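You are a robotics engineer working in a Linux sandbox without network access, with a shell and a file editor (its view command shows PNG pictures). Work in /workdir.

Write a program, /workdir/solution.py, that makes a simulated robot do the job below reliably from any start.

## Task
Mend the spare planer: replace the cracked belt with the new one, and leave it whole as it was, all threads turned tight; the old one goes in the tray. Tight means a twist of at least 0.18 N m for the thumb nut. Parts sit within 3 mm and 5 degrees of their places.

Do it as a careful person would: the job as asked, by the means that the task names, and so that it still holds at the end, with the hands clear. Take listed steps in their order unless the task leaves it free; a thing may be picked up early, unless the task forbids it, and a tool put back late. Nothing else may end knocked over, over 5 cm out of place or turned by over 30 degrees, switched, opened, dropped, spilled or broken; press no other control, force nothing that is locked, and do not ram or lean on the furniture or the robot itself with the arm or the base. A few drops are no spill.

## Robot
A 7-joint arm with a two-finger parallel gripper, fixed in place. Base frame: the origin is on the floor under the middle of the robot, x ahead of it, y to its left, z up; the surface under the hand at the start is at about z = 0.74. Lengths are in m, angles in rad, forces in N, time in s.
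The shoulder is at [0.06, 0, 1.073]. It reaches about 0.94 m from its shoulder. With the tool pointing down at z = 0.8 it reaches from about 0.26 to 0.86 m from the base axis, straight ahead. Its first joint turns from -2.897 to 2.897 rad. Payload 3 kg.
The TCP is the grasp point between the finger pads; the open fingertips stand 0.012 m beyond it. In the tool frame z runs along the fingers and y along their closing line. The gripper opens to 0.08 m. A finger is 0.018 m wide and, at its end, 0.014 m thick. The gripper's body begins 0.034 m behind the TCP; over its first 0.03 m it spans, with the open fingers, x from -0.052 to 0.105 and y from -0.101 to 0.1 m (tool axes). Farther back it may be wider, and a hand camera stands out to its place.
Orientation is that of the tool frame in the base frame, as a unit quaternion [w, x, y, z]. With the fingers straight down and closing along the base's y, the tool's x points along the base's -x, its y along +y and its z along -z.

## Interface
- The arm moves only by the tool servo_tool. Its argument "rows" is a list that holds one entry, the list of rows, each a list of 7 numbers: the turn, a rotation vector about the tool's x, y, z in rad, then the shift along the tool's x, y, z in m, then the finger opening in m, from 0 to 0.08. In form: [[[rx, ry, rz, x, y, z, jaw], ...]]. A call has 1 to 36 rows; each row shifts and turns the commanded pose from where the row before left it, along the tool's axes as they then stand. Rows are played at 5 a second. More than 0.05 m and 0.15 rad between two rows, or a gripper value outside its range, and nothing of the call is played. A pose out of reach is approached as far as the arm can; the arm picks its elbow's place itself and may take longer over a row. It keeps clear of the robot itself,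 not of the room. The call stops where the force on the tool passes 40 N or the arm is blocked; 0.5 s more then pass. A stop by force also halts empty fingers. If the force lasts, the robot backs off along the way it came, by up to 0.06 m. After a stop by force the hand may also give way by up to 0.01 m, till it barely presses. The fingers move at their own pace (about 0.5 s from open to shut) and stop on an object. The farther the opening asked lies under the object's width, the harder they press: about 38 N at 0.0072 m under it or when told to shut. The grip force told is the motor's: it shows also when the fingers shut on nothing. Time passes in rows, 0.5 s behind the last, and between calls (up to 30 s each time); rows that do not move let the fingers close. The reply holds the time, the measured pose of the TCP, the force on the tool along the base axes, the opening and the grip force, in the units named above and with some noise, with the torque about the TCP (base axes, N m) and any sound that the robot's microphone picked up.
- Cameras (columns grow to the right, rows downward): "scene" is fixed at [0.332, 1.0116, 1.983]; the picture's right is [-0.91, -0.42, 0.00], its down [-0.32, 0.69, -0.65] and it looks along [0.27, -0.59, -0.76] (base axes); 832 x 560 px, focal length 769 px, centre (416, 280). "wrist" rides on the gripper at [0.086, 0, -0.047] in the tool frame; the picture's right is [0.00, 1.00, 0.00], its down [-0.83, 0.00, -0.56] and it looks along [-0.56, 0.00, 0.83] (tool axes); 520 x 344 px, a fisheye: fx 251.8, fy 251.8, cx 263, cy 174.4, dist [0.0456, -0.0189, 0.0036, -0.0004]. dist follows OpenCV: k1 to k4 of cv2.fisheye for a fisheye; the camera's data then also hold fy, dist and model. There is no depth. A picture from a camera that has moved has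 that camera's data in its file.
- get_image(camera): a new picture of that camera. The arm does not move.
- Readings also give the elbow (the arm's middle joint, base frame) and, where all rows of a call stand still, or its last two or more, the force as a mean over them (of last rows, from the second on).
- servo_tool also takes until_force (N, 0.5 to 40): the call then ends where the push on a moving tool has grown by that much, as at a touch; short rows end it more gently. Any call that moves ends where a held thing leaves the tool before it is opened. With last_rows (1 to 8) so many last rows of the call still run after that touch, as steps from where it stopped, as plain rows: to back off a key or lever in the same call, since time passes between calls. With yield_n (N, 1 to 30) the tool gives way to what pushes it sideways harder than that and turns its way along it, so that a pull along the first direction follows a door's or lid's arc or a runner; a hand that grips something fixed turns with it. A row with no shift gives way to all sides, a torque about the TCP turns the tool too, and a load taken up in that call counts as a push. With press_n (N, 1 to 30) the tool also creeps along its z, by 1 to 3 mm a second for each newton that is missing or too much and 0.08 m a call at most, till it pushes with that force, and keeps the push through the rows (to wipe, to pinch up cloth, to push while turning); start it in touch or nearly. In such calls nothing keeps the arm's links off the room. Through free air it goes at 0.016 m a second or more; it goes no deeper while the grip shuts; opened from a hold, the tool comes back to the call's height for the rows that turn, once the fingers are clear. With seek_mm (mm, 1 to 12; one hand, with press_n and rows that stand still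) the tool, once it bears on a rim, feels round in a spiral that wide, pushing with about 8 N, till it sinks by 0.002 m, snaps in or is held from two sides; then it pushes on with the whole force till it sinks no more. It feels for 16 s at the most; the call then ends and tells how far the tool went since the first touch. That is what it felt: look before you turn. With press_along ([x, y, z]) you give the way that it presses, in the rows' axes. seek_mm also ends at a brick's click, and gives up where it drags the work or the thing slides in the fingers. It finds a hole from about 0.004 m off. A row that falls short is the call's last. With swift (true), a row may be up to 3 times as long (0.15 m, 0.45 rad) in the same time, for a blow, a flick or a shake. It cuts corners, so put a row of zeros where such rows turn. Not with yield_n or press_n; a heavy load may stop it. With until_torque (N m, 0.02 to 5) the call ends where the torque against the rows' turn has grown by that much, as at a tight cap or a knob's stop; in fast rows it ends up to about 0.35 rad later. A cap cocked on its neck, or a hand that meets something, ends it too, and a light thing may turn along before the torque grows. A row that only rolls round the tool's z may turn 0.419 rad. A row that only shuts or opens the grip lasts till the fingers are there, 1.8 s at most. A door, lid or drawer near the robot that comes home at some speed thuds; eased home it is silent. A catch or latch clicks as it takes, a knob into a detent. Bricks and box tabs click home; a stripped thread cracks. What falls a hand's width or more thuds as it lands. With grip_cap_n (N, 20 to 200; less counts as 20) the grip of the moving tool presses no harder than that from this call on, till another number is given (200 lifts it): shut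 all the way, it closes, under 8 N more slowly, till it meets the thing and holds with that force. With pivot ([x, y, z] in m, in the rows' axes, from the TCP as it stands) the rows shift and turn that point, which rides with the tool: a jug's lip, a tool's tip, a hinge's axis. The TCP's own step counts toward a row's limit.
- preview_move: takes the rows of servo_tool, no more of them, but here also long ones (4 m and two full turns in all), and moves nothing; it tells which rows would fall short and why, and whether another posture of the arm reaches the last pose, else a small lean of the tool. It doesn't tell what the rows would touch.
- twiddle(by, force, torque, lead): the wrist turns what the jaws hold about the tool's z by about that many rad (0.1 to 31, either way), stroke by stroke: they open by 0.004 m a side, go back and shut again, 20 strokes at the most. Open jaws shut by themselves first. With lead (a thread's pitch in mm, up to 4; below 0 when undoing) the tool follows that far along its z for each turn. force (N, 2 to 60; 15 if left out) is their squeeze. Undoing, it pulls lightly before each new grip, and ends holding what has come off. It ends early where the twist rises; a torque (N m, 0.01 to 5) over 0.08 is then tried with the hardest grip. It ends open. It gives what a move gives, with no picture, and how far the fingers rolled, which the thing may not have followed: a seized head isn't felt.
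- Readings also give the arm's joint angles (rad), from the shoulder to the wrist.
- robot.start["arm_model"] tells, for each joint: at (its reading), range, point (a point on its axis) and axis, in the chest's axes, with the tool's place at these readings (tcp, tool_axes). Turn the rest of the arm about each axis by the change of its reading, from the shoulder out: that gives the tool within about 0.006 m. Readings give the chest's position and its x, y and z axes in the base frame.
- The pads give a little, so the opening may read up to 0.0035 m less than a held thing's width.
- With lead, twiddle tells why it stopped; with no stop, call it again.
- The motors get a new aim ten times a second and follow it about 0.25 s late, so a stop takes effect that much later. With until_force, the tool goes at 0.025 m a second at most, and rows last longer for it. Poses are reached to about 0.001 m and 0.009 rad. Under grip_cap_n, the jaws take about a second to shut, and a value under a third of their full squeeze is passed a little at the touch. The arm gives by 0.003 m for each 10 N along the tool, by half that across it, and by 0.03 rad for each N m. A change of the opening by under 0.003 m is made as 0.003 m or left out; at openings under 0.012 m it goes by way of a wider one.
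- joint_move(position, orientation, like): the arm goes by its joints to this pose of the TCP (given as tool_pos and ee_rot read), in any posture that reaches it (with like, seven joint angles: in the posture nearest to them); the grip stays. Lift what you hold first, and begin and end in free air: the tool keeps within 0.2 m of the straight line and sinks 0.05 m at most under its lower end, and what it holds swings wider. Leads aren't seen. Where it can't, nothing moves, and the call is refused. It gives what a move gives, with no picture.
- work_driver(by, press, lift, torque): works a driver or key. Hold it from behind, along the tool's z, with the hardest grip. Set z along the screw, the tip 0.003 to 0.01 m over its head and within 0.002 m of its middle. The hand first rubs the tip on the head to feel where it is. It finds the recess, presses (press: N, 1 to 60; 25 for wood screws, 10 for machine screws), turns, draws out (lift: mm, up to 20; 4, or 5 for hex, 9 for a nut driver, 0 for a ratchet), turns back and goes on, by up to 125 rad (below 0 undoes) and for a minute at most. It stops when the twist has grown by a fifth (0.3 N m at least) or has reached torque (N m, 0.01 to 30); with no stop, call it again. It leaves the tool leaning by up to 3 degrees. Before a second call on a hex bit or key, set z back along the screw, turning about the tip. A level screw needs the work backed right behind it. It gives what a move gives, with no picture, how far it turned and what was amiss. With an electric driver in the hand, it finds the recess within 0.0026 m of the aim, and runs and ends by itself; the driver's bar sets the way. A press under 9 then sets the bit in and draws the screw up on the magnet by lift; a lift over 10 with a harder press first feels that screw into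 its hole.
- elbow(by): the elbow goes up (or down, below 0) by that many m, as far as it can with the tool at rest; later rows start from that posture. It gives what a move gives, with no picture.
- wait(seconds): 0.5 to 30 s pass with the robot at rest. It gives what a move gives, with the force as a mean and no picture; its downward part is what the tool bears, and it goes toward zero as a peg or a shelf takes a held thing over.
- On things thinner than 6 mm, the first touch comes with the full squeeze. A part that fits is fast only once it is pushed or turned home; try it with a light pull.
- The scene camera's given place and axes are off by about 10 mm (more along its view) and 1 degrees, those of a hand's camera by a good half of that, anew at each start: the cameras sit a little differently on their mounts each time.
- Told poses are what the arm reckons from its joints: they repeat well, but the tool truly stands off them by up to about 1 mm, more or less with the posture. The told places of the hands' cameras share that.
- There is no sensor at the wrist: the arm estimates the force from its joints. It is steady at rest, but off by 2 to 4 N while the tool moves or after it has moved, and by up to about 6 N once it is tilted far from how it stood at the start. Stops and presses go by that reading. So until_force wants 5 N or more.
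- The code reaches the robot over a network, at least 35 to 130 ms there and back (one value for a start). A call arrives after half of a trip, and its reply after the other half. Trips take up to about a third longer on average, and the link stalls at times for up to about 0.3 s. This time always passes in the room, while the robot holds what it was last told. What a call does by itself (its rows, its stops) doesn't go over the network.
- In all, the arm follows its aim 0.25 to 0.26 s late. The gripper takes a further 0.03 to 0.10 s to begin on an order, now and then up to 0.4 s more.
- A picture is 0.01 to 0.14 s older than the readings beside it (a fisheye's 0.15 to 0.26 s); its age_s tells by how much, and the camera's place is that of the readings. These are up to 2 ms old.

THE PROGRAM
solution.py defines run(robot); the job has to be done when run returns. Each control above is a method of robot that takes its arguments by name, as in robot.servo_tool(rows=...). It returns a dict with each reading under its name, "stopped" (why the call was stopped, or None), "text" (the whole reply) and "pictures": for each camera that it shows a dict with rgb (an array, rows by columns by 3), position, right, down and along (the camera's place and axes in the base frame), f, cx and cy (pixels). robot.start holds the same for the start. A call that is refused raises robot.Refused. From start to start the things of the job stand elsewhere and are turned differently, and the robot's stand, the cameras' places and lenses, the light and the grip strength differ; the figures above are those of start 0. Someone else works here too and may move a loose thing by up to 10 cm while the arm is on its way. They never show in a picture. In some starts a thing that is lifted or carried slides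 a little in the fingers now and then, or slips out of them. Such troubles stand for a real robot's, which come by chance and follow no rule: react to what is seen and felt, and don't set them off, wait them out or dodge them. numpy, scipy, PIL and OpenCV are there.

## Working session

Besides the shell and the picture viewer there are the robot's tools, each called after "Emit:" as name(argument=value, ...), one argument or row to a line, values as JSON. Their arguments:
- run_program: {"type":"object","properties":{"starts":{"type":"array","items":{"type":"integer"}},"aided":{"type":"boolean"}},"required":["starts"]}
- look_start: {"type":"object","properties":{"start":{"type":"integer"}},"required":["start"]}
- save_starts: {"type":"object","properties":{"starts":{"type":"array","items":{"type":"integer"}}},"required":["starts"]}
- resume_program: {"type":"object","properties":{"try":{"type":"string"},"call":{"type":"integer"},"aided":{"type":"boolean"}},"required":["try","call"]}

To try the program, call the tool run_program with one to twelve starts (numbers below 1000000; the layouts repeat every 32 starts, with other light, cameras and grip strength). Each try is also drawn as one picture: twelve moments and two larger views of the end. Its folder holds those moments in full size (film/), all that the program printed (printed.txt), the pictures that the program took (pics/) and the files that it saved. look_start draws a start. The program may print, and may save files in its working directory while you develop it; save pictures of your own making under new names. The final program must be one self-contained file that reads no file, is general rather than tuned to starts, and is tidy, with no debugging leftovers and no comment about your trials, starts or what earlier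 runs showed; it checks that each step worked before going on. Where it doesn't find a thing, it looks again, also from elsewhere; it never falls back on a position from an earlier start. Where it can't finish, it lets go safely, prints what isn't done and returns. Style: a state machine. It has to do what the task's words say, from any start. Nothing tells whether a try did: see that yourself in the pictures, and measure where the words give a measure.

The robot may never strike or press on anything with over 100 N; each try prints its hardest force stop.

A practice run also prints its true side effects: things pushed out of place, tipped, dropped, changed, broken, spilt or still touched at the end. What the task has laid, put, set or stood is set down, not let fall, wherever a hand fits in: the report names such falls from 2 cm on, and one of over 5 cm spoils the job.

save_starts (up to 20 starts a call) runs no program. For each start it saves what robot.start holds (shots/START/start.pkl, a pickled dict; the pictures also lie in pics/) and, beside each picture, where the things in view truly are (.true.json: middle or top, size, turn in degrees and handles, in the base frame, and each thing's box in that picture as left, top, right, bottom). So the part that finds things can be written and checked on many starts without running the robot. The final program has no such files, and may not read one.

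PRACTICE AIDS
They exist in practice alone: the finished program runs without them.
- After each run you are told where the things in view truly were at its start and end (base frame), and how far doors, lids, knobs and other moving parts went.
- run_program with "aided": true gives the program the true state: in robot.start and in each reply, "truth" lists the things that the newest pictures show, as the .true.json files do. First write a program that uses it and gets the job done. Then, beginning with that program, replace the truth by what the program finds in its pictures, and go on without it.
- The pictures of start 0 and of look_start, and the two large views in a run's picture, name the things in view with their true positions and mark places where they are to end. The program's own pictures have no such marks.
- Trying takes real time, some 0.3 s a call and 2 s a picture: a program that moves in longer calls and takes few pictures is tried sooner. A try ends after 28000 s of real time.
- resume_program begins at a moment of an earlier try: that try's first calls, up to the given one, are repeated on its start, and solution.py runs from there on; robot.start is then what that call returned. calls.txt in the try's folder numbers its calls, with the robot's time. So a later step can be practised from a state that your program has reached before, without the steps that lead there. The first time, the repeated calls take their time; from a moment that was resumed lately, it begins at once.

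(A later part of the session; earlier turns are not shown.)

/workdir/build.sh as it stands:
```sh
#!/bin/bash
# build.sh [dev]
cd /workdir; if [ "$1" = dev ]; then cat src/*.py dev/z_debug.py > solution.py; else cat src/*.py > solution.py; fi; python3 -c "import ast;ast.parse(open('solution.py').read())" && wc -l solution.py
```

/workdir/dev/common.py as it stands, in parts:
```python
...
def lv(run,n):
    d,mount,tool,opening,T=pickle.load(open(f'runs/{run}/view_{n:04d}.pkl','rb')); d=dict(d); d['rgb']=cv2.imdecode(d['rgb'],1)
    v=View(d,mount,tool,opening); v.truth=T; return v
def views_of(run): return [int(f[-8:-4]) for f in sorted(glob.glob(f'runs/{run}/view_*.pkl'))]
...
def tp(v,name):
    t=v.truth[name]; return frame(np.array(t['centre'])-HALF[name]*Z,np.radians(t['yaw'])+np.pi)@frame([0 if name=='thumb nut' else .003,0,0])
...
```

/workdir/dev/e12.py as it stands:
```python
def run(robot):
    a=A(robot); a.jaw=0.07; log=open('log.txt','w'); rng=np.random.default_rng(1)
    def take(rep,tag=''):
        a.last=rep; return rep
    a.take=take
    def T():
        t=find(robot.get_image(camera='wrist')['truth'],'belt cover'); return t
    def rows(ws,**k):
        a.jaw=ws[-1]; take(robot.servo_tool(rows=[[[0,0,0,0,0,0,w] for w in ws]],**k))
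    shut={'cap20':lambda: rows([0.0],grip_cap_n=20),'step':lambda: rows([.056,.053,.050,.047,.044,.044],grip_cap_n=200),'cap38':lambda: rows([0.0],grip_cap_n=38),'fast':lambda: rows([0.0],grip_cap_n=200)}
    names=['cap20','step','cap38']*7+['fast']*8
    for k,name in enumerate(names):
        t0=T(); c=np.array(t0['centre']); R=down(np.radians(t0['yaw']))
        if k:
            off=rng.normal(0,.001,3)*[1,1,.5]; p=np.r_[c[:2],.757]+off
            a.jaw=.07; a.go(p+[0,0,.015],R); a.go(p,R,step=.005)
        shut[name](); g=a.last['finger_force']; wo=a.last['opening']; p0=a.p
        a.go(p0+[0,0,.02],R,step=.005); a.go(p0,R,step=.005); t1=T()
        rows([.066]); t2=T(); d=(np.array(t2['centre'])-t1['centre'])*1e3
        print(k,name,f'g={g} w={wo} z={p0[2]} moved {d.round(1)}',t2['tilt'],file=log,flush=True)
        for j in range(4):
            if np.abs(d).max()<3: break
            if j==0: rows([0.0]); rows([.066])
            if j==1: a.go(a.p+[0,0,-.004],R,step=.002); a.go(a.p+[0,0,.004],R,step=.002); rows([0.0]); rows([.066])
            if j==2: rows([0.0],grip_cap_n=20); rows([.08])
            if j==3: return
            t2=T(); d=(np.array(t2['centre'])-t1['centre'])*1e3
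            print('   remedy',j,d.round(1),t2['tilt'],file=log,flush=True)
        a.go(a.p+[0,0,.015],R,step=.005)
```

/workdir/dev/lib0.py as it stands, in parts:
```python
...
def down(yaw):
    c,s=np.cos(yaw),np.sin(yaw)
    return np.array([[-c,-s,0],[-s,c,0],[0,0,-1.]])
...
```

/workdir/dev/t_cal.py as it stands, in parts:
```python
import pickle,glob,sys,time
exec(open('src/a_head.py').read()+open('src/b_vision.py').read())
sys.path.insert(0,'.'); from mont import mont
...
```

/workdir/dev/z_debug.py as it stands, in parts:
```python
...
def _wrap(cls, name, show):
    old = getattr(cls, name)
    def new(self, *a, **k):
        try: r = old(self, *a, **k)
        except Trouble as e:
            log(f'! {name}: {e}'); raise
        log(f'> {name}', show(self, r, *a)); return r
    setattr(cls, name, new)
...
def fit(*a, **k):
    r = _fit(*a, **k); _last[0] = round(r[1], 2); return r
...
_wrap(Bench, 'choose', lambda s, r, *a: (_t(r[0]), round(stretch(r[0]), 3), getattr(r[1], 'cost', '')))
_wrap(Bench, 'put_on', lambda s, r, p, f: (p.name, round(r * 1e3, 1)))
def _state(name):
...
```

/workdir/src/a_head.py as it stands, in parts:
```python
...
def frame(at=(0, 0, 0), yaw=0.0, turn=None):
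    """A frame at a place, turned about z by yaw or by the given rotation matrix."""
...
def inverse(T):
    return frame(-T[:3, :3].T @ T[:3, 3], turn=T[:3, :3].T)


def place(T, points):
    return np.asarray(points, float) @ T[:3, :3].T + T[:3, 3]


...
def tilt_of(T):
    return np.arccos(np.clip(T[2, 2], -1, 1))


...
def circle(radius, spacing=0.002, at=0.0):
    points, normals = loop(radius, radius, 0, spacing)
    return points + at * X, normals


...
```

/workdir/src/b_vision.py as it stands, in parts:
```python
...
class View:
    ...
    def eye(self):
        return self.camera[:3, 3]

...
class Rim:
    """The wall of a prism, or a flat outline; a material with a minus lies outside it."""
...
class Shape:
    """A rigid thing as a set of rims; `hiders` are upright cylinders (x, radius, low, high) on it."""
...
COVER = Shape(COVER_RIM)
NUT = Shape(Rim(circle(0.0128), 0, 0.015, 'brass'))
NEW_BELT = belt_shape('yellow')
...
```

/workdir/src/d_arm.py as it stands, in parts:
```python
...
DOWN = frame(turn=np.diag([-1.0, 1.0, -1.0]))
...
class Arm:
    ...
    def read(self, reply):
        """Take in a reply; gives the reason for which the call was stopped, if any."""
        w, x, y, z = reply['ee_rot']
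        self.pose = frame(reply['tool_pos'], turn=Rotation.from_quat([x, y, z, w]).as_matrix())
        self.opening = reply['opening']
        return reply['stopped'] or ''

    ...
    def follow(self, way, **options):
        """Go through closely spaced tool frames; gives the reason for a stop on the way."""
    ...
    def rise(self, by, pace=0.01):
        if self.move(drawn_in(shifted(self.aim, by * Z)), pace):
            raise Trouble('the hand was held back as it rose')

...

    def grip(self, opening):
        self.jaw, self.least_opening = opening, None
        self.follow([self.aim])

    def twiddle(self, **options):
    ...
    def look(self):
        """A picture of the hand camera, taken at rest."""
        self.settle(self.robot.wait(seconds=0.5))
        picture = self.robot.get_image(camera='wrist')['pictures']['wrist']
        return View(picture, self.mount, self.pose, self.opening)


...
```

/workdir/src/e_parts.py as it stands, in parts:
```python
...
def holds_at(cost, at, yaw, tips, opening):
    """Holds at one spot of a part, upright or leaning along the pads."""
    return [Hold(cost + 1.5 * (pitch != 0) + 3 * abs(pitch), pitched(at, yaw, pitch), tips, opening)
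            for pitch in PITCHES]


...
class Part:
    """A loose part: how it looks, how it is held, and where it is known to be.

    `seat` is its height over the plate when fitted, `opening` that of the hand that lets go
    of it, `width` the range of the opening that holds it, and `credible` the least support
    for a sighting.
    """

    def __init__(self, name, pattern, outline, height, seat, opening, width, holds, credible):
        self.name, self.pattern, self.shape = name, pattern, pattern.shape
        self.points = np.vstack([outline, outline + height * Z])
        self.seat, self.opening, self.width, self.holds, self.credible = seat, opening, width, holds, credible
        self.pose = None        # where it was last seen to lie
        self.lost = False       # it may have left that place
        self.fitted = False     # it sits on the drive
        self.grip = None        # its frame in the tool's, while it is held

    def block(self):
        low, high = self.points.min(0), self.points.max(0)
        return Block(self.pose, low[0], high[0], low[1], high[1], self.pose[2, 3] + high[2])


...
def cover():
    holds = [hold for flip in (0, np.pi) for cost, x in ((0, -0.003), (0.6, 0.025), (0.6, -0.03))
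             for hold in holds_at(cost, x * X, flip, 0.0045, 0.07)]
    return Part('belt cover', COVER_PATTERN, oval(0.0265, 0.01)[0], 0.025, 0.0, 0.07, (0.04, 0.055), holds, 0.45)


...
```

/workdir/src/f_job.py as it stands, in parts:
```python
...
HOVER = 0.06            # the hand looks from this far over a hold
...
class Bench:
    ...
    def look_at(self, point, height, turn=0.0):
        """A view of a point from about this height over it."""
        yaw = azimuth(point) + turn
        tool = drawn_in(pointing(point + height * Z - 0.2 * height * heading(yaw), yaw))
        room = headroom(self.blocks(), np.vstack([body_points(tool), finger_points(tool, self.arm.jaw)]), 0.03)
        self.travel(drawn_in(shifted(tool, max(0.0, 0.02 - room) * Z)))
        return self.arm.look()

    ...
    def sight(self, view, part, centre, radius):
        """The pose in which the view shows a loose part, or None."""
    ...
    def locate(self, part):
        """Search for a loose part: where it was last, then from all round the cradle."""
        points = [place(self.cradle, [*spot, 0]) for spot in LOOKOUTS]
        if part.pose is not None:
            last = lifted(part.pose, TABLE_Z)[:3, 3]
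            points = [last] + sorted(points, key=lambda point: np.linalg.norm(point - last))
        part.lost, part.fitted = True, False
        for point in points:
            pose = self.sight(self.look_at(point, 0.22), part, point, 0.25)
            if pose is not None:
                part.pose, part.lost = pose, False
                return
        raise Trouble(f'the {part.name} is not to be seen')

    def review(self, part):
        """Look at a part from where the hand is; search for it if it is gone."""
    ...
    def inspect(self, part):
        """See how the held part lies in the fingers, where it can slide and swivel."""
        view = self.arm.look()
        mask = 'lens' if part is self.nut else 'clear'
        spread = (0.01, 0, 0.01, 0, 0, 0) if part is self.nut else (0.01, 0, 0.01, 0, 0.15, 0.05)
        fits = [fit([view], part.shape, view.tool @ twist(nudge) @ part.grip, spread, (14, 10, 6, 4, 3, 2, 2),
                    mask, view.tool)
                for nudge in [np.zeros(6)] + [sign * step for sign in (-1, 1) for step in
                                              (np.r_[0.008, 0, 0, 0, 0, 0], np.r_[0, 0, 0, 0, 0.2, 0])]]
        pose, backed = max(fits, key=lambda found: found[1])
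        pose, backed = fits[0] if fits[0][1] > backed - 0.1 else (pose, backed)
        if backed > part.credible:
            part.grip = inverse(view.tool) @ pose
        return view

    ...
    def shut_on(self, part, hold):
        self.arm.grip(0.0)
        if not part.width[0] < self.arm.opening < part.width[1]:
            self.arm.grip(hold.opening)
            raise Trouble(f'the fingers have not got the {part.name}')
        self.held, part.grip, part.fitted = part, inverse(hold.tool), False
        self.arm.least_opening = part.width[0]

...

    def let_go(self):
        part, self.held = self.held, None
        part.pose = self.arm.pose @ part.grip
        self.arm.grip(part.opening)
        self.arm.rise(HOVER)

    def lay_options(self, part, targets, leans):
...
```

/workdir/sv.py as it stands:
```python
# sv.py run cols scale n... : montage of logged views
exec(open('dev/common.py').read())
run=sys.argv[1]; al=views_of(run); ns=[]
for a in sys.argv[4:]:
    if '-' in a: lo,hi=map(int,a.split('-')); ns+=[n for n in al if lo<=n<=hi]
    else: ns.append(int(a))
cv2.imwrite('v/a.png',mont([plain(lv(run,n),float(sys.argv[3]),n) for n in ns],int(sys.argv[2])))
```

```bash
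cd /workdir && python3 - <<'EOF'
s=open('dev/e12.py').read()
s=s.replace("names=['cap20','step','cap38']*7+['fast']*8","names=['cap20']*30+['cap26']*8+['high38']*8")
s=s.replace("'cap38': lambda","'cap38':lambda").replace("'cap38':lambda: rows([0.0],grip_cap_n=38)","'cap26':lambda: rows([0.0],grip_cap_n=26),'high38':lambda: rows([0.0],grip_cap_n=200)")
s=s.replace("off=rng.normal(0,.001,3)*[1,1,.5]; p=np.r_[c[:2],.757]+off","off=rng.normal(0,.001,3)*[2,1,.8]; p=np.r_[c[:2],.757+.008*(name=='high38')]+off; R=down(np.radians(t0['yaw']+rng.normal(0,1.5)))")
open('dev/e12.py','w').write(s)
EOF
cat dev/lib0.py dev/e12.py > solution.py
```

```text
(no output)
```

Emit:
resume_program(
  try="014_start0",
  call=146,
  aided=true,
)

```text
start 0: the program ran to its end; ended at 822 s after 461 calls; force stops 0; side effects: none; picture: runs/019_start0/film.png
truly, at the start (base frame, m): belt middle [0.705, 0.337, 0.746], turned 142.0 degrees; belt cover middle [0.694, 0.03, 0.908], turned -76.0 degrees; thumb nut middle [0.693, 0.033, 0.928], turned -90.0 degrees; service scrap top [0.718, -0.26, 0.744], turned -88.0 degrees
truly, at the end (base frame, m): belt middle [0.694, 0.03, 0.907], turned -76.0 degrees; belt cover middle [0.536, -0.083, 0.752], turned 6.0 degrees; thumb nut middle [0.518, 0.029, 0.747], turned 82.0 degrees; cracked belt middle [0.71, -0.269, 0.75], turned 153.0 degrees; spare planer middle [0.742, 0.015, 0.846], turned -90.0 degrees; tray middle [0.718, -0.26, 0.755], turned -88.0 degrees
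```

```bash
cd /workdir; cat runs/019_start0/log.txt
```

```text
0 cap20 g=18.6 w=0.0483 z=0.7569 moved [ 0.  8. -1.] 0
   remedy 0 [ 0.  0. -1.] 0
1 cap20 g=18.5 w=0.0483 z=0.7573 moved [ 0.  0. -1.] 0
2 cap20 g=18.1 w=0.0486 z=0.756 moved [-1.  0. -1.] 0
3 cap20 g=18.2 w=0.0483 z=0.7573 moved [ 0.  0. -1.] 0
4 cap20 g=18.6 w=0.048 z=0.7574 moved [ 0.  0. -1.] 0
5 cap20 g=18.8 w=0.0483 z=0.7557 moved [ 0.  0. -1.] 0
6 cap20 g=18.5 w=0.0483 z=0.7581 moved [ 0.  0. -1.] 0
7 cap20 g=18.7 w=0.0474 z=0.7567 moved [ 0.  0. -1.] 0
8 cap20 g=18.9 w=0.0483 z=0.7585 moved [ 0.  0. -1.] 0
9 cap20 g=18.8 w=0.048 z=0.7576 moved [ 0.  0. -1.] 0
10 cap20 g=18.1 w=0.048 z=0.7573 moved [ 0.  0. -1.] 0
11 cap20 g=18.0 w=0.0477 z=0.7564 moved [ 0.  0. -1.] 0
12 cap20 g=18.7 w=0.0483 z=0.7568 moved [ 1. -1. -1.] 0
13 cap20 g=18.0 w=0.0483 z=0.7575 moved [ 0. -1. -1.] 0
14 cap20 g=19.0 w=0.0483 z=0.7583 moved [-1.  0. -1.] 0
15 cap20 g=18.6 w=0.0483 z=0.7563 moved [ 0.  0. -1.] 0
16 cap20 g=18.8 w=0.0483 z=0.756 moved [ 0.  0. -1.] 0
17 cap20 g=18.7 w=0.0486 z=0.7575 moved [ 1.  0. -1.] 0
18 cap20 g=18.7 w=0.0477 z=0.7581 moved [ 0.  0. -1.] 0
19 cap20 g=19.2 w=0.048 z=0.7573 moved [ 0.  0. -1.] 0
20 cap20 g=18.3 w=0.0483 z=0.7569 moved [-1.  0. -1.] 0
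21 cap20 g=18.6 w=0.0483 z=0.7555 moved [ 0.  0. -1.] 0
22 cap20 g=18.4 w=0.0486 z=0.7561 moved [-1.  0. -1.] 0
23 cap20 g=18.8 w=0.0483 z=0.7574 moved [ 0.  0. -1.] 0
24 cap20 g=19.0 w=0.0483 z=0.7573 moved [ 0.  0. -1.] 0
25 cap20 g=19.3 w=0.0483 z=0.7562 moved [ 0.  0. -1.] 0
26 cap20 g=18.6 w=0.0483 z=0.7562 moved [-1.  0. -1.] 0
27 cap20 g=18.6 w=0.0486 z=0.7556 moved [ 0.  0. -1.] 0
28 cap20 g=18.9 w=0.0486 z=0.7565 moved [ 0. -1. -1.] 0
29 cap20 g=19.5 w=0.0483 z=0.7575 moved [ 0.  0. -1.] 0
30 cap26 g=22.8 w=0.048 z=0.7566 moved [ 0.  0. -1.] 0
31 cap26 g=22.4 w=0.0486 z=0.7549 moved [ 0.  0. -1.] 0
32 cap26 g=25.5 w=0.049 z=0.7562 moved [ 0.  1. -1.] 0
33 cap26 g=22.8 w=0.048 z=0.7565 moved [ 0.  0. -1.] 0
34 cap26 g=21.8 w=0.048 z=0.7571 moved [ 0.  0. -1.] 0
35 cap26 g=22.7 w=0.0483 z=0.7565 moved [ 0.  0. -1.] 0
36 cap26 g=22.9 w=0.0477 z=0.7568 moved [ 0.  0. -1.] 0
37 cap26 g=25.8 w=0.0486 z=0.7568 moved [ 0.  0. -1.] 0
38 high38 g=38.3 w=0.0477 z=0.7659 moved [ 0.  0. -1.] 0
39 high38 g=37.9 w=0.0477 z=0.765 moved [-1.  0. -1.] 0
40 high38 g=37.8 w=0.0474 z=0.7631 moved [ 0.  0. -1.] 0
41 high38 g=38.0 w=0.0477 z=0.7652 moved [ 0.  0. -1.] 0
42 high38 g=38.0 w=0.048 z=0.767 moved [ 0.  0. -2.] 0
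43 high38 g=38.5 w=0.0474 z=0.7646 moved [ 0.  0. -1.] 0
44 high38 g=38.1 w=0.048 z=0.7639 moved [ 0.  0. -1.] 0
45 high38 g=37.8 w=0.0477 z=0.7648 moved [-1.  0. -1.] 0
```

```bash
cd /workdir
sed -n '/=== take_cover (call 176/,/=== take_cover (call 248/p' runs/014_start28/log.txt | grep -v ' pic ' | cut -c1-170 | head -60; python3 sv.py 014_start28 4 0.8 176-215
```

```text
=== take_cover (call 176, cpu 6)
  #177 servo 21  t=474.0 p=[0.7399, -0.1107, 0.9594] F=[-1.2, -1.6, -0.5] w=0.0701
  #180 servo 4  t=476.8 p=[0.7901, -0.109, 0.9676] F=[-0.2, -2.5, -0.5] w=0.0701
  #183 servo 13  t=481.5 p=[0.581, -0.1077, 0.9596] F=[-0.2, -1.2, -2.0] w=0.0701
  #186 servo 17  t=486.9 p=[0.8443, 0.0984, 0.9594] F=[-1.2, -2.1, -1.8] w=0.0701
  #189 servo 25  t=494.0 p=[0.7476, -0.3888, 0.96] F=[-1.8, -0.5, -1.0] w=0.0701
  #192 servo 29  t=501.9 p=[0.7228, 0.1734, 0.9596] F=[-3.1, 0.5, -1.1] w=0.0701
  #195 servo 30  t=509.9 p=[0.5594, -0.3877, 0.9598] F=[-0.5, -0.7, -2.4] w=0.0701
> locate ('belt cover', '[355.7 -487.9 740.0 yaw -85.9 tilt 0.0]')
> choose ('[355.5 -484.9 756.5 yaw -85.9 lean [ 0. -0.]]', 0.492, 0.0)
  #199 servo 15  t=515.1 p=[0.3543, -0.4852, 0.8162] F=[-1.2, -1.3, -1.3] w=0.0701
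  #202 servo 9  t=518.8 p=[0.3329, -0.4506, 0.9601] F=[-1.8, 0.1, -1.6] w=0.0701
  #205 servo 12  t=523.2 p=[0.5591, -0.3895, 0.9607] F=[-3.0, -1.0, -1.1] w=0.0701
> locate ('belt cover', '[355.8 -489.3 740.0 yaw 85.9 tilt 0.0]')
> review ('belt cover', '[355.8 -489.3 740.0 yaw 85.9 tilt 0.0]', 0.1)
> choose ('[355.6 -492.3 756.5 yaw -94.1 lean [ 0. -0.]]', 0.498, 0.0)
  #209 servo 15  t=528.4 p=[0.3559, -0.493, 0.8157] F=[-0.6, -0.8, -1.2] w=0.0701
  #212 servo 9  t=532.2 p=[0.333, -0.452, 0.9601] F=[-1.1, -1.0, -3.4] w=0.0701
  #215 servo 12  t=536.8 p=[0.5599, -0.3889, 0.9601] F=[-2.9, -1.3, -2.7] w=0.0701
> locate ('belt cover', '[355.8 -482.8 740.0 yaw 85.8 tilt 0.0]')
> review ('belt cover', '[355.8 -482.8 740.0 yaw 85.8 tilt 0.0]', 0.09)
> choose ('[355.5 -485.8 756.5 yaw -94.2 lean [ 0. -0.]]', 0.493, 0.0)
  #219 servo 15  t=541.9 p=[0.3557, -0.4857, 0.8157] F=[-0.7, 0.0, -2.5] w=0.0701
  #222 servo 9  t=545.6 p=[0.3326, -0.4447, 0.9592] F=[-1.8, 0.5, -2.9] w=0.0701
  #225 servo 13  t=550.2 p=[0.5593, -0.3888, 0.9594] F=[-1.1, -1.6, -1.3] w=0.0701
> locate ('belt cover', '[355.5 -490.5 740.0 yaw 85.8 tilt 0.0]')
> review ('belt cover', '[355.5 -490.5 740.0 yaw 85.8 tilt 0.0]', 0.11)
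> choose ('[355.3 -493.5 756.5 yaw -94.2 lean [ 0. -0.]]', 0.499, 0.0)
  #229 servo 15  t=555.4 p=[0.3549, -0.4933, 0.8165] F=[-0.5, -1.9, -2.2] w=0.0701
  #232 servo 9  t=559.0 p=[0.3329, -0.4519, 0.9606] F=[-1.7, -1.4, -3.2] w=0.0701
  #235 servo 13  t=563.6 p=[0.5601, -0.3898, 0.9602] F=[-2.0, 0.4, -2.5] w=0.0701
> locate ('belt cover', '[355.9 -486.5 740.0 yaw -85.7 tilt 0.0]')
> review ('belt cover', '[355.9 -486.5 740.0 yaw -85.7 tilt 0.0]', 0.15)
> choose ('[355.7 -483.5 756.5 yaw -85.7 lean [ 0. -0.]]', 0.491, 0.0)
  #239 servo 15  t=568.7 p=[0.3556, -0.4843, 0.8162] F=[-1.6, 0.5, -0.1] w=0.0701
  #242 servo 9  t=572.4 p=[0.3332, -0.4482, 0.9597] F=[-1.9, -2.6, -1.5] w=0.0701
  #245 servo 12  t=576.8 p=[0.5607, -0.39, 0.96] F=[-3.3, -2.0, -1.5] w=0.0701
> locate ('belt cover', '[355.7 -491.2 740.0 yaw 85.7 tilt 0.0]')
> review ('belt cover', '[355.7 -491.2 740.0 yaw 85.7 tilt 0.0]', 0.13)
  #248 servo 5  t=579.8 p=[0.56, -0.3894, 0.9993] F=[-0.2, -0.9, -4.4] w=0.0701
=== take_cover (call 248, cpu 11)
```

View /workdir/v/a.png

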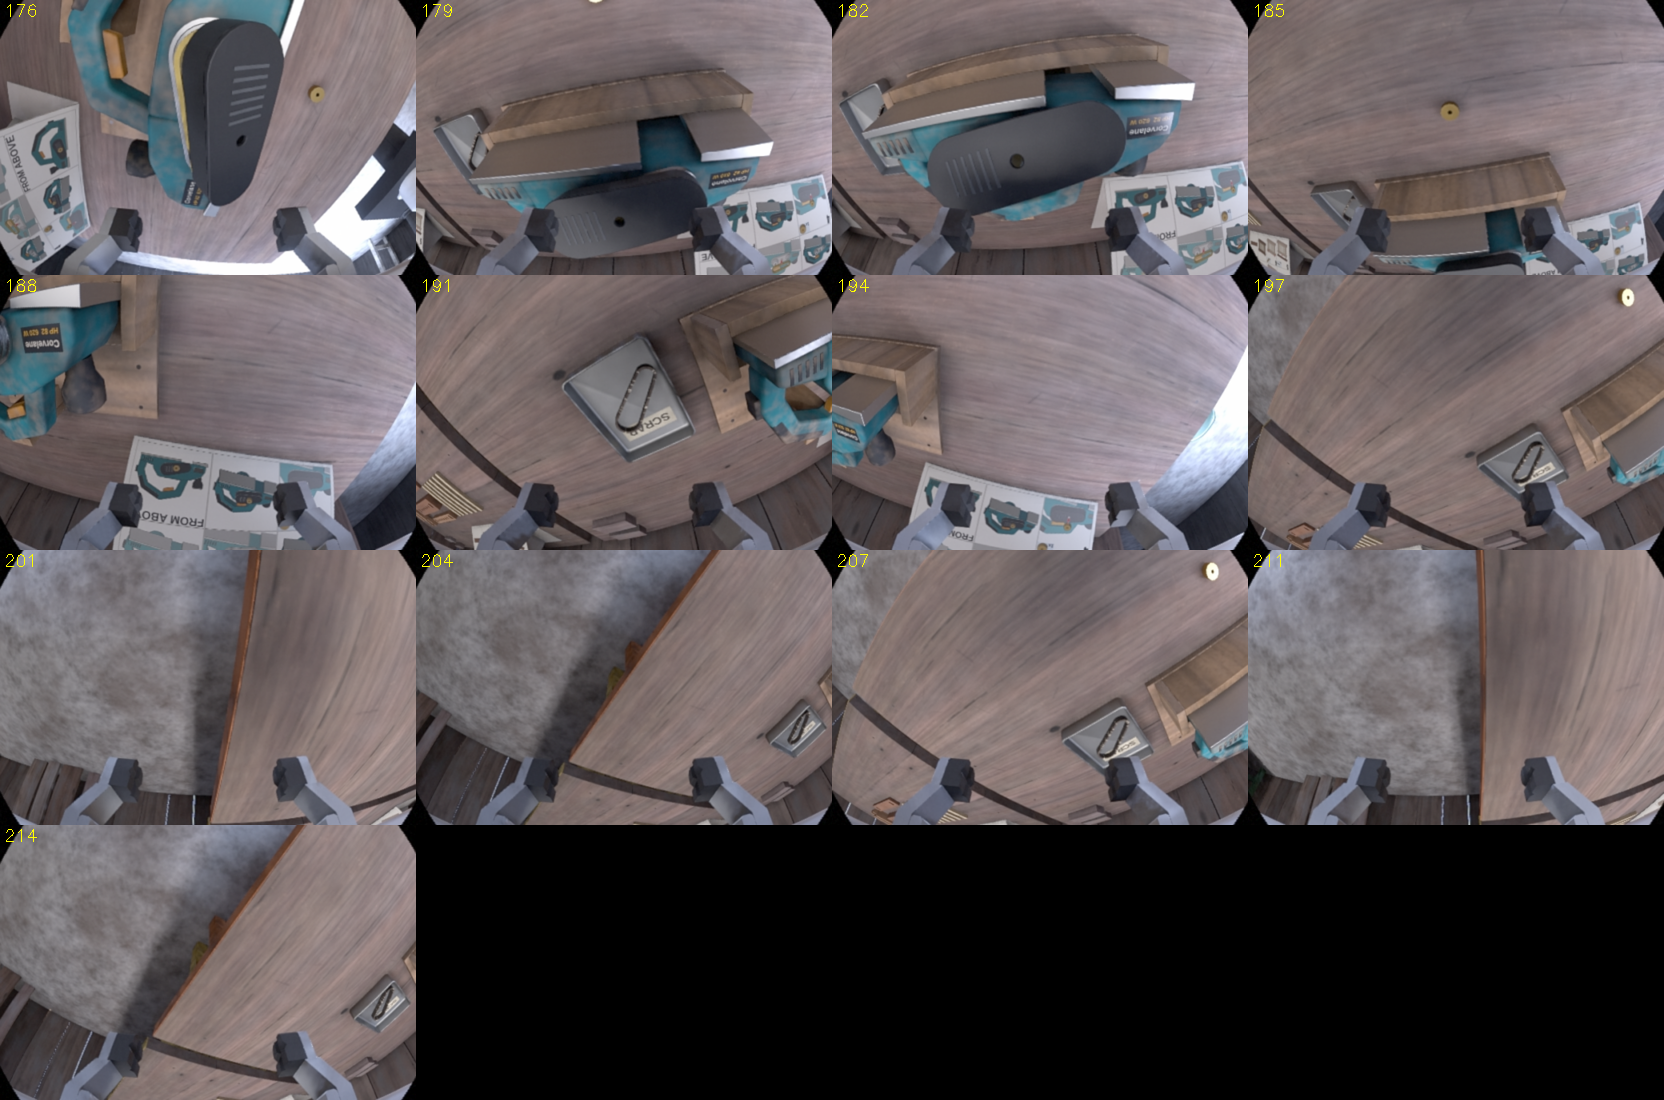

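```bash
cd /workdir && python3 - <<'EOF'
import re
def sub(f,a,b,n=1):
    s=open(f).read(); assert s.count(a)>=1,(f,a); open(f,'w').write(s.replace(a,b) if n==0 else s.replace(a,b,n))
sub('src/b_vision.py',"NUT = Shape(Rim(circle(0.0128), 0, 0.015, 'brass'))",
 "NUT = Shape(Rim(circle(0.0127, 0.0015), 0.004, 0.015, 'brass'), Rim(circle(0.003, 0.001), 0.015, 0.015, 'dark'))")
sub('src/d_arm.py','''    def grip(self, opening):
        self.jaw, self.least_opening = opening, None
        self.follow([self.aim])
''','''    def grip(self, opening, **options):
        self.jaw, self.least_opening = opening, None
        self.follow([self.aim], **options)
''')
sub('src/e_parts.py','''    of it, `width` the range of the opening that holds it, and `credible` the least support
    for a sighting.
    """

    def __init__(self, name, pattern, outline, height, seat, opening, width, holds, credible):
''','''    of it, `width` the range of the opening that holds it, `credible` the least support for a
    sighting, and `squeeze` the most that the fingers may press it with.
    """

    def __init__(self, name, pattern, outline, height, seat, opening, width, holds, credible, squeeze=200):
''')
sub('src/e_parts.py',"        self.pose = None        # where","        self.squeeze = squeeze\n        self.pose = None        # where")
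sub('src/e_parts.py',"holds_at(cost, x * X, flip, 0.0045, 0.07)]","holds_at(cost, x * X, flip, 0.0115, 0.068)]")
sub('src/e_parts.py',"0.025, 0.0, 0.07, (0.04, 0.055), holds, 0.45)","0.025, 0.0, 0.066, (0.04, 0.055), holds, 0.45,\n                squeeze=22)")
sub('src/f_job.py',"spread = (0.01, 0, 0.01, 0, 0, 0) if part is self.nut","spread = (0, 0, 0.01, 0, 0.15, 0) if part is self.nut")
sub('src/f_job.py',"""                for nudge in [np.zeros(6)] + [sign * step for sign in (-1, 1) for step in
                                              (np.r_[0.008, 0, 0, 0, 0, 0], np.r_[0, 0, 0, 0, 0.2, 0])]]""",
"""                for nudge in [np.zeros(6)] + [sign * np.eye(6)[k] * spread[k] for sign in (-0.8, 0.8) for k in (0, 2, 4)]]""")
sub('src/f_job.py',"        self.arm.grip(0.0)\n        if not part.width","        self.arm.grip(0.0, grip_cap_n=part.squeeze)\n        if not part.width")
sub('src/f_job.py','''    def let_go(self):
        part, self.held = self.held, None
        part.pose = self.arm.pose @ part.grip
        self.arm.grip(part.opening)
        self.arm.rise(HOVER)
''','''    def clings(self, part, gap):
        """Whether the part has gone along with one of the pads, which have opened by the gap."""
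        view = self.arm.look()
        fits = [fit([view], part.shape, view.tool @ frame(side * gap * Y) @ part.grip, (0.003,) * 3 + (0.03,) * 3,
                    (5, 3, 2, 2), about=view.tool) for side in (0, -1, 1)]
        pose, backed = max(fits, key=lambda found: found[1])
        between_pads = place(pose @ inverse(part.grip), np.zeros(3))
        return backed > part.credible and abs(place(inverse(view.tool), between_pads)[1]) > 0.6 * gap

    def let_go(self):
        """Open the fingers and rise; a part that clings to a pad is gripped and let go anew."""
        part, self.held = self.held, None
        part.pose, gap = self.arm.pose @ part.grip, (part.opening - self.arm.opening) / 2
        self.arm.grip(part.opening)
        for _ in range(3):
            if not self.clings(part, gap):
                break
            self.arm.grip(0.0, grip_cap_n=20)
            self.arm.grip(part.opening)
        self.arm.rise(0.02, 0.005)
        self.arm.rise(HOVER - 0.02)
''')
sub('src/f_job.py','''            placed = abs(x if part is self.cover else np.hypot(x, y)) < (0.012 if part is self.cover else 0.004) \\
                and 0.013 < z < 0.022
''','''            placed = abs(x) < 0.012 and abs(z - part.holds[0].tool[2, 3]) < (0.004 if part is self.cover else 0.002)
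''')
sub('src/f_job.py','''        part.lost, part.fitted = True, False
        for point in points:
            pose = self.sight(self.look_at(point, 0.22), part, point, 0.25)
            if pose is not None:
                part.pose, part.lost = pose, False
                return
''','''        part.lost, part.fitted = True, False
        for point in points:
            pose = self.sight(self.look_at(point, 0.22), part, point, 0.25)
            if pose is not None and np.linalg.norm(pose[:2, 3] - point[:2]) > 0.12:
                pose = self.sight(self.look_at(pose[:3, 3], 0.15), part, pose[:3, 3], 0.05)
            if pose is not None:
                part.pose, part.lost = pose, False
                return
''')
sub('dev/z_debug.py',"_wrap(Bench, 'put_on'","_wrap(Bench, 'clings', lambda s, r, p, g: (p.name, r))\n_wrap(Bench, 'put_on'")
EOF
./build.sh dev && cat > dev/t_nut3.py <<'EOF'
exec(open('dev/common.py').read())
run='014_start0'
for n in views_of(run):
    v=lv(run,n)
    if n>50 and 'thumb nut' in v.truth and np.linalg.norm(v.eye-tp(v,'thumb nut')[:3,3])<.1:
        T=tp(v,'thumb nut'); g=inverse(v.tool)@T
        p,b=fit([v],NUT,v.tool@frame([0,0,.015])@DOWN,(0,0,.01,0,.15,0),(14,10,6,4,3,2,2),'lens',v.tool)
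        print(n,(g[:3,3]*1e3).round(1),((inverse(v.tool)@p)[:3,3]*1e3).round(1),round(np.degrees(tilt_of(p)),1),round(b,2))
EOF
python3 dev/t_nut3.py
```

```text
1561 solution.py
58 [ 0.1  0.1 13.7] [-0.1  0.  14.1] 0.5 0.54
204 [ 3.9  0.1 15.2] [-0.9  0.  17.3] 3.3 0.51
209 [ 4.4  0.8 15.7] [-1.   0.  17.3] 3.7 0.57
232 [ 2.1  0.7 15. ] [-0.3 -0.  16.2] 0.9 0.48
237 [ 2.4 -0.1 14.7] [-0.4  0.  16.2] 1.7 0.65
257 [ 2.9  0.2 14.3] [-0.4 -0.  15.7] 1.7 0.58
262 [ 2.7  0.9 14.1] [-0.5 -0.  15.8] 1.7 0.63
285 [ 2.8  0.1 15.4] [-0.5  0.  16.5] 2.0 0.51
290 [ 2.8  0.9 15. ] [-0.5  0.  16.5] 1.9 0.62
313 [ 3.5  0.9 15.2] [-0.5  0.  16.3] 2.0 0.53
318 [ 3.2 -0.  14.9] [-0.5  0.  16.4] 1.9 0.66
338 [ 3.9  0.  14.9] [-0.6 -0.  16.8] 2.3 0.55
343 [ 4.2  0.6 15.4] [-0.8  0.  17.1] 2.9 0.6
363 [ 4.1  0.2 15.2] [-0.8  0.  16.9] 3.1 0.59
368 [ 3.8  0.6 15.5] [-1.   0.  17.4] 3.6 0.61
```

Emit:
run_program(
  starts=[1,2,3,4,5,6],
  aided=true,
)

```text
start 1: the program ran to its end; ended at 759 s after 221 calls; force stops 0; side effects: none; picture: runs/020_start1/film.png
truly, at the start (base frame, m): belt middle [0.797, 0.268, 0.746], turned -174.0 degrees; belt cover middle [0.744, 0.03, 0.908], turned -76.0 degrees; thumb nut middle [0.743, 0.033, 0.928], turned -90.0 degrees; service scrap top [0.768, -0.26, 0.744], turned -88.0 degrees; spare planer middle [0.792, 0.015, 0.846], turned -90.0 degrees
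truly, at the end (base frame, m): belt cover middle [0.743, 0.029, 0.908], turned -76.0 degrees; thumb nut middle [0.743, 0.032, 0.928], turned -42.0 degrees; cracked belt middle [0.759, -0.268, 0.75], turned 153.0 degrees; service scrap top [0.768, -0.26, 0.744], turned -88.0 degrees; spare planer middle [0.792, 0.015, 0.846], turned -90.0 degrees
The planer has its new belt.

start 2: the program ran to its end; ended at 694 s after 237 calls; force stops 0; side effects: none; picture: runs/020_start2/film.png
truly, at the start (base frame, m): belt middle [0.393, 0.8, 0.746], turned -90.0 degrees; belt cover middle [0.505, 0.547, 0.908], turned -31.0 degrees; thumb nut middle [0.502, 0.548, 0.928], turned -45.0 degrees; service scrap top [0.727, 0.359, 0.744], turned -43.0 degrees
truly, at the end (base frame, m): belt cover middle [0.505, 0.547, 0.908], turned -31.0 degrees; thumb nut middle [0.503, 0.548, 0.928], turned 76.0 degrees; cracked belt middle [0.725, 0.345, 0.75], turned -163.0 degrees; service scrap top [0.727, 0.359, 0.744], turned -43.0 degrees; spare planer middle [0.55, 0.57, 0.846], turned -45.0 degrees
Trouble in "take the new belt": the part has slipped out of the fingers
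The planer has its new belt.

start 3: the program ran to its end; ended at 1063 s after 337 calls; force stops 0; side effects: none; picture: runs/020_start3/film.png
truly, at the start (base frame, m): belt middle [0.827, 0.174, 0.746], turned -18.0 degrees; belt cover middle [0.744, -0.07, 0.908], turned -76.0 degrees; thumb nut middle [0.743, -0.067, 0.928], turned -90.0 degrees; service scrap top [0.768, -0.36, 0.744], turned -88.0 degrees
truly, at the end (base frame, m): belt cover middle [0.743, -0.071, 0.908], turned -76.0 degrees; thumb nut middle [0.743, -0.067, 0.928], turned 129.0 degrees; cracked belt middle [0.763, -0.362, 0.75], turned -44.0 degrees; service scrap top [0.768, -0.36, 0.744], turned -88.0 degrees; spare planer middle [0.792, -0.085, 0.846], turned -90.0 degrees
Trouble in "put the belt cover back": the belt cover has moved in the fingers
Trouble in "turn the thumb nut tight": the thumb nut is not tight
Trouble in "take the thumb nut": the part has slipped out of the fingers
Trouble in "take the thumb nut": the thumb nut is not to be seen
Trouble in "take the thumb nut": the thumb nut is not to be seen
Trouble in "take the thumb nut": the fingers came down on something at the thumb nut
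Trouble in "take the thumb nut": the fingers came down on something at the thumb nut
Trouble in "take the thumb nut": the fingers came down on something at the thumb nut
Not done: take the thumb nut; put the thumb nut on its stud; turn the thumb nut tight

start 4: the program ran to its end; ended at 677 s after 222 calls; force stops 0; side effects: none; picture: runs/020_start4/film.png
truly, at the start (base frame, m): belt middle [0.51, 0.622, 0.746], turned -150.0 degrees; belt cover middle [0.646, 0.476, 0.908], turned -31.0 degrees; thumb nut middle [0.644, 0.478, 0.928], turned -45.0 degrees; service scrap top [0.868, 0.288, 0.744], turned -43.0 degrees
truly, at the end (base frame, m): belt cover middle [0.646, 0.474, 0.908], turned -31.0 degrees; thumb nut middle [0.644, 0.476, 0.928], turned 76.0 degrees; cracked belt middle [0.857, 0.284, 0.75], turned 3.0 degrees; service scrap top [0.868, 0.288, 0.744], turned -43.0 degrees; spare planer middle [0.691, 0.499, 0.846], turned -45.0 degrees
The planer has its new belt.

start 5: the program ran to its end; ended at 817 s after 288 calls; force stops 0; side effects: none; picture: runs/020_start5/film.png
truly, at the start (base frame, m): belt middle [0.409, 0.642, 0.746], turned -72.0 degrees; belt cover middle [0.576, 0.476, 0.908], turned -31.0 degrees; thumb nut middle [0.573, 0.478, 0.928], turned -45.0 degrees; service scrap top [0.798, 0.288, 0.744], turned -43.0 degrees; spare planer middle [0.62, 0.5, 0.846], turned -45.0 degrees
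truly, at the end (base frame, m): belt cover middle [0.577, 0.477, 0.908], turned -31.0 degrees; thumb nut middle [0.574, 0.478, 0.928], turned -136.0 degrees; cracked belt middle [0.796, 0.283, 0.75], turned 2.0 degrees; service scrap top [0.798, 0.288, 0.744], turned -43.0 degrees; spare planer middle [0.621, 0.501, 0.846], turned -45.0 degrees
Trouble in "lay the thumb nut aside": the part has slipped out of the fingers
Trouble in "put the new belt on the pulleys": the part has slipped out of the fingers
Trouble in "put the thumb nut on its stud": the thumb nut has moved in the fingers
Trouble in "put the thumb nut on its stud": the thumb nut does not find its stud
The planer has its new belt.

start 6: the program ran to its end; ended at 712 s after 250 calls; force stops 0; side effects: none; picture: runs/020_start6/film.png
truly, at the start (base frame, m): belt middle [0.781, 0.205, 0.746], turned 125.0 degrees; belt cover middle [0.794, -0.02, 0.908], turned -76.0 degrees; thumb nut middle [0.793, -0.017, 0.928], turned -90.0 degrees; service scrap top [0.818, -0.31, 0.744], turned -88.0 degrees
truly, at the end (base frame, m): belt cover middle [0.794, -0.02, 0.908], turned -75.0 degrees; thumb nut middle [0.793, -0.017, 0.928], turned 31.0 degrees; cracked belt middle [0.816, -0.313, 0.75], turned -42.0 degrees; service scrap top [0.818, -0.31, 0.744], turned -88.0 degrees; spare planer middle [0.843, -0.034, 0.846], turned -89.0 degrees
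The planer has its new belt.
```

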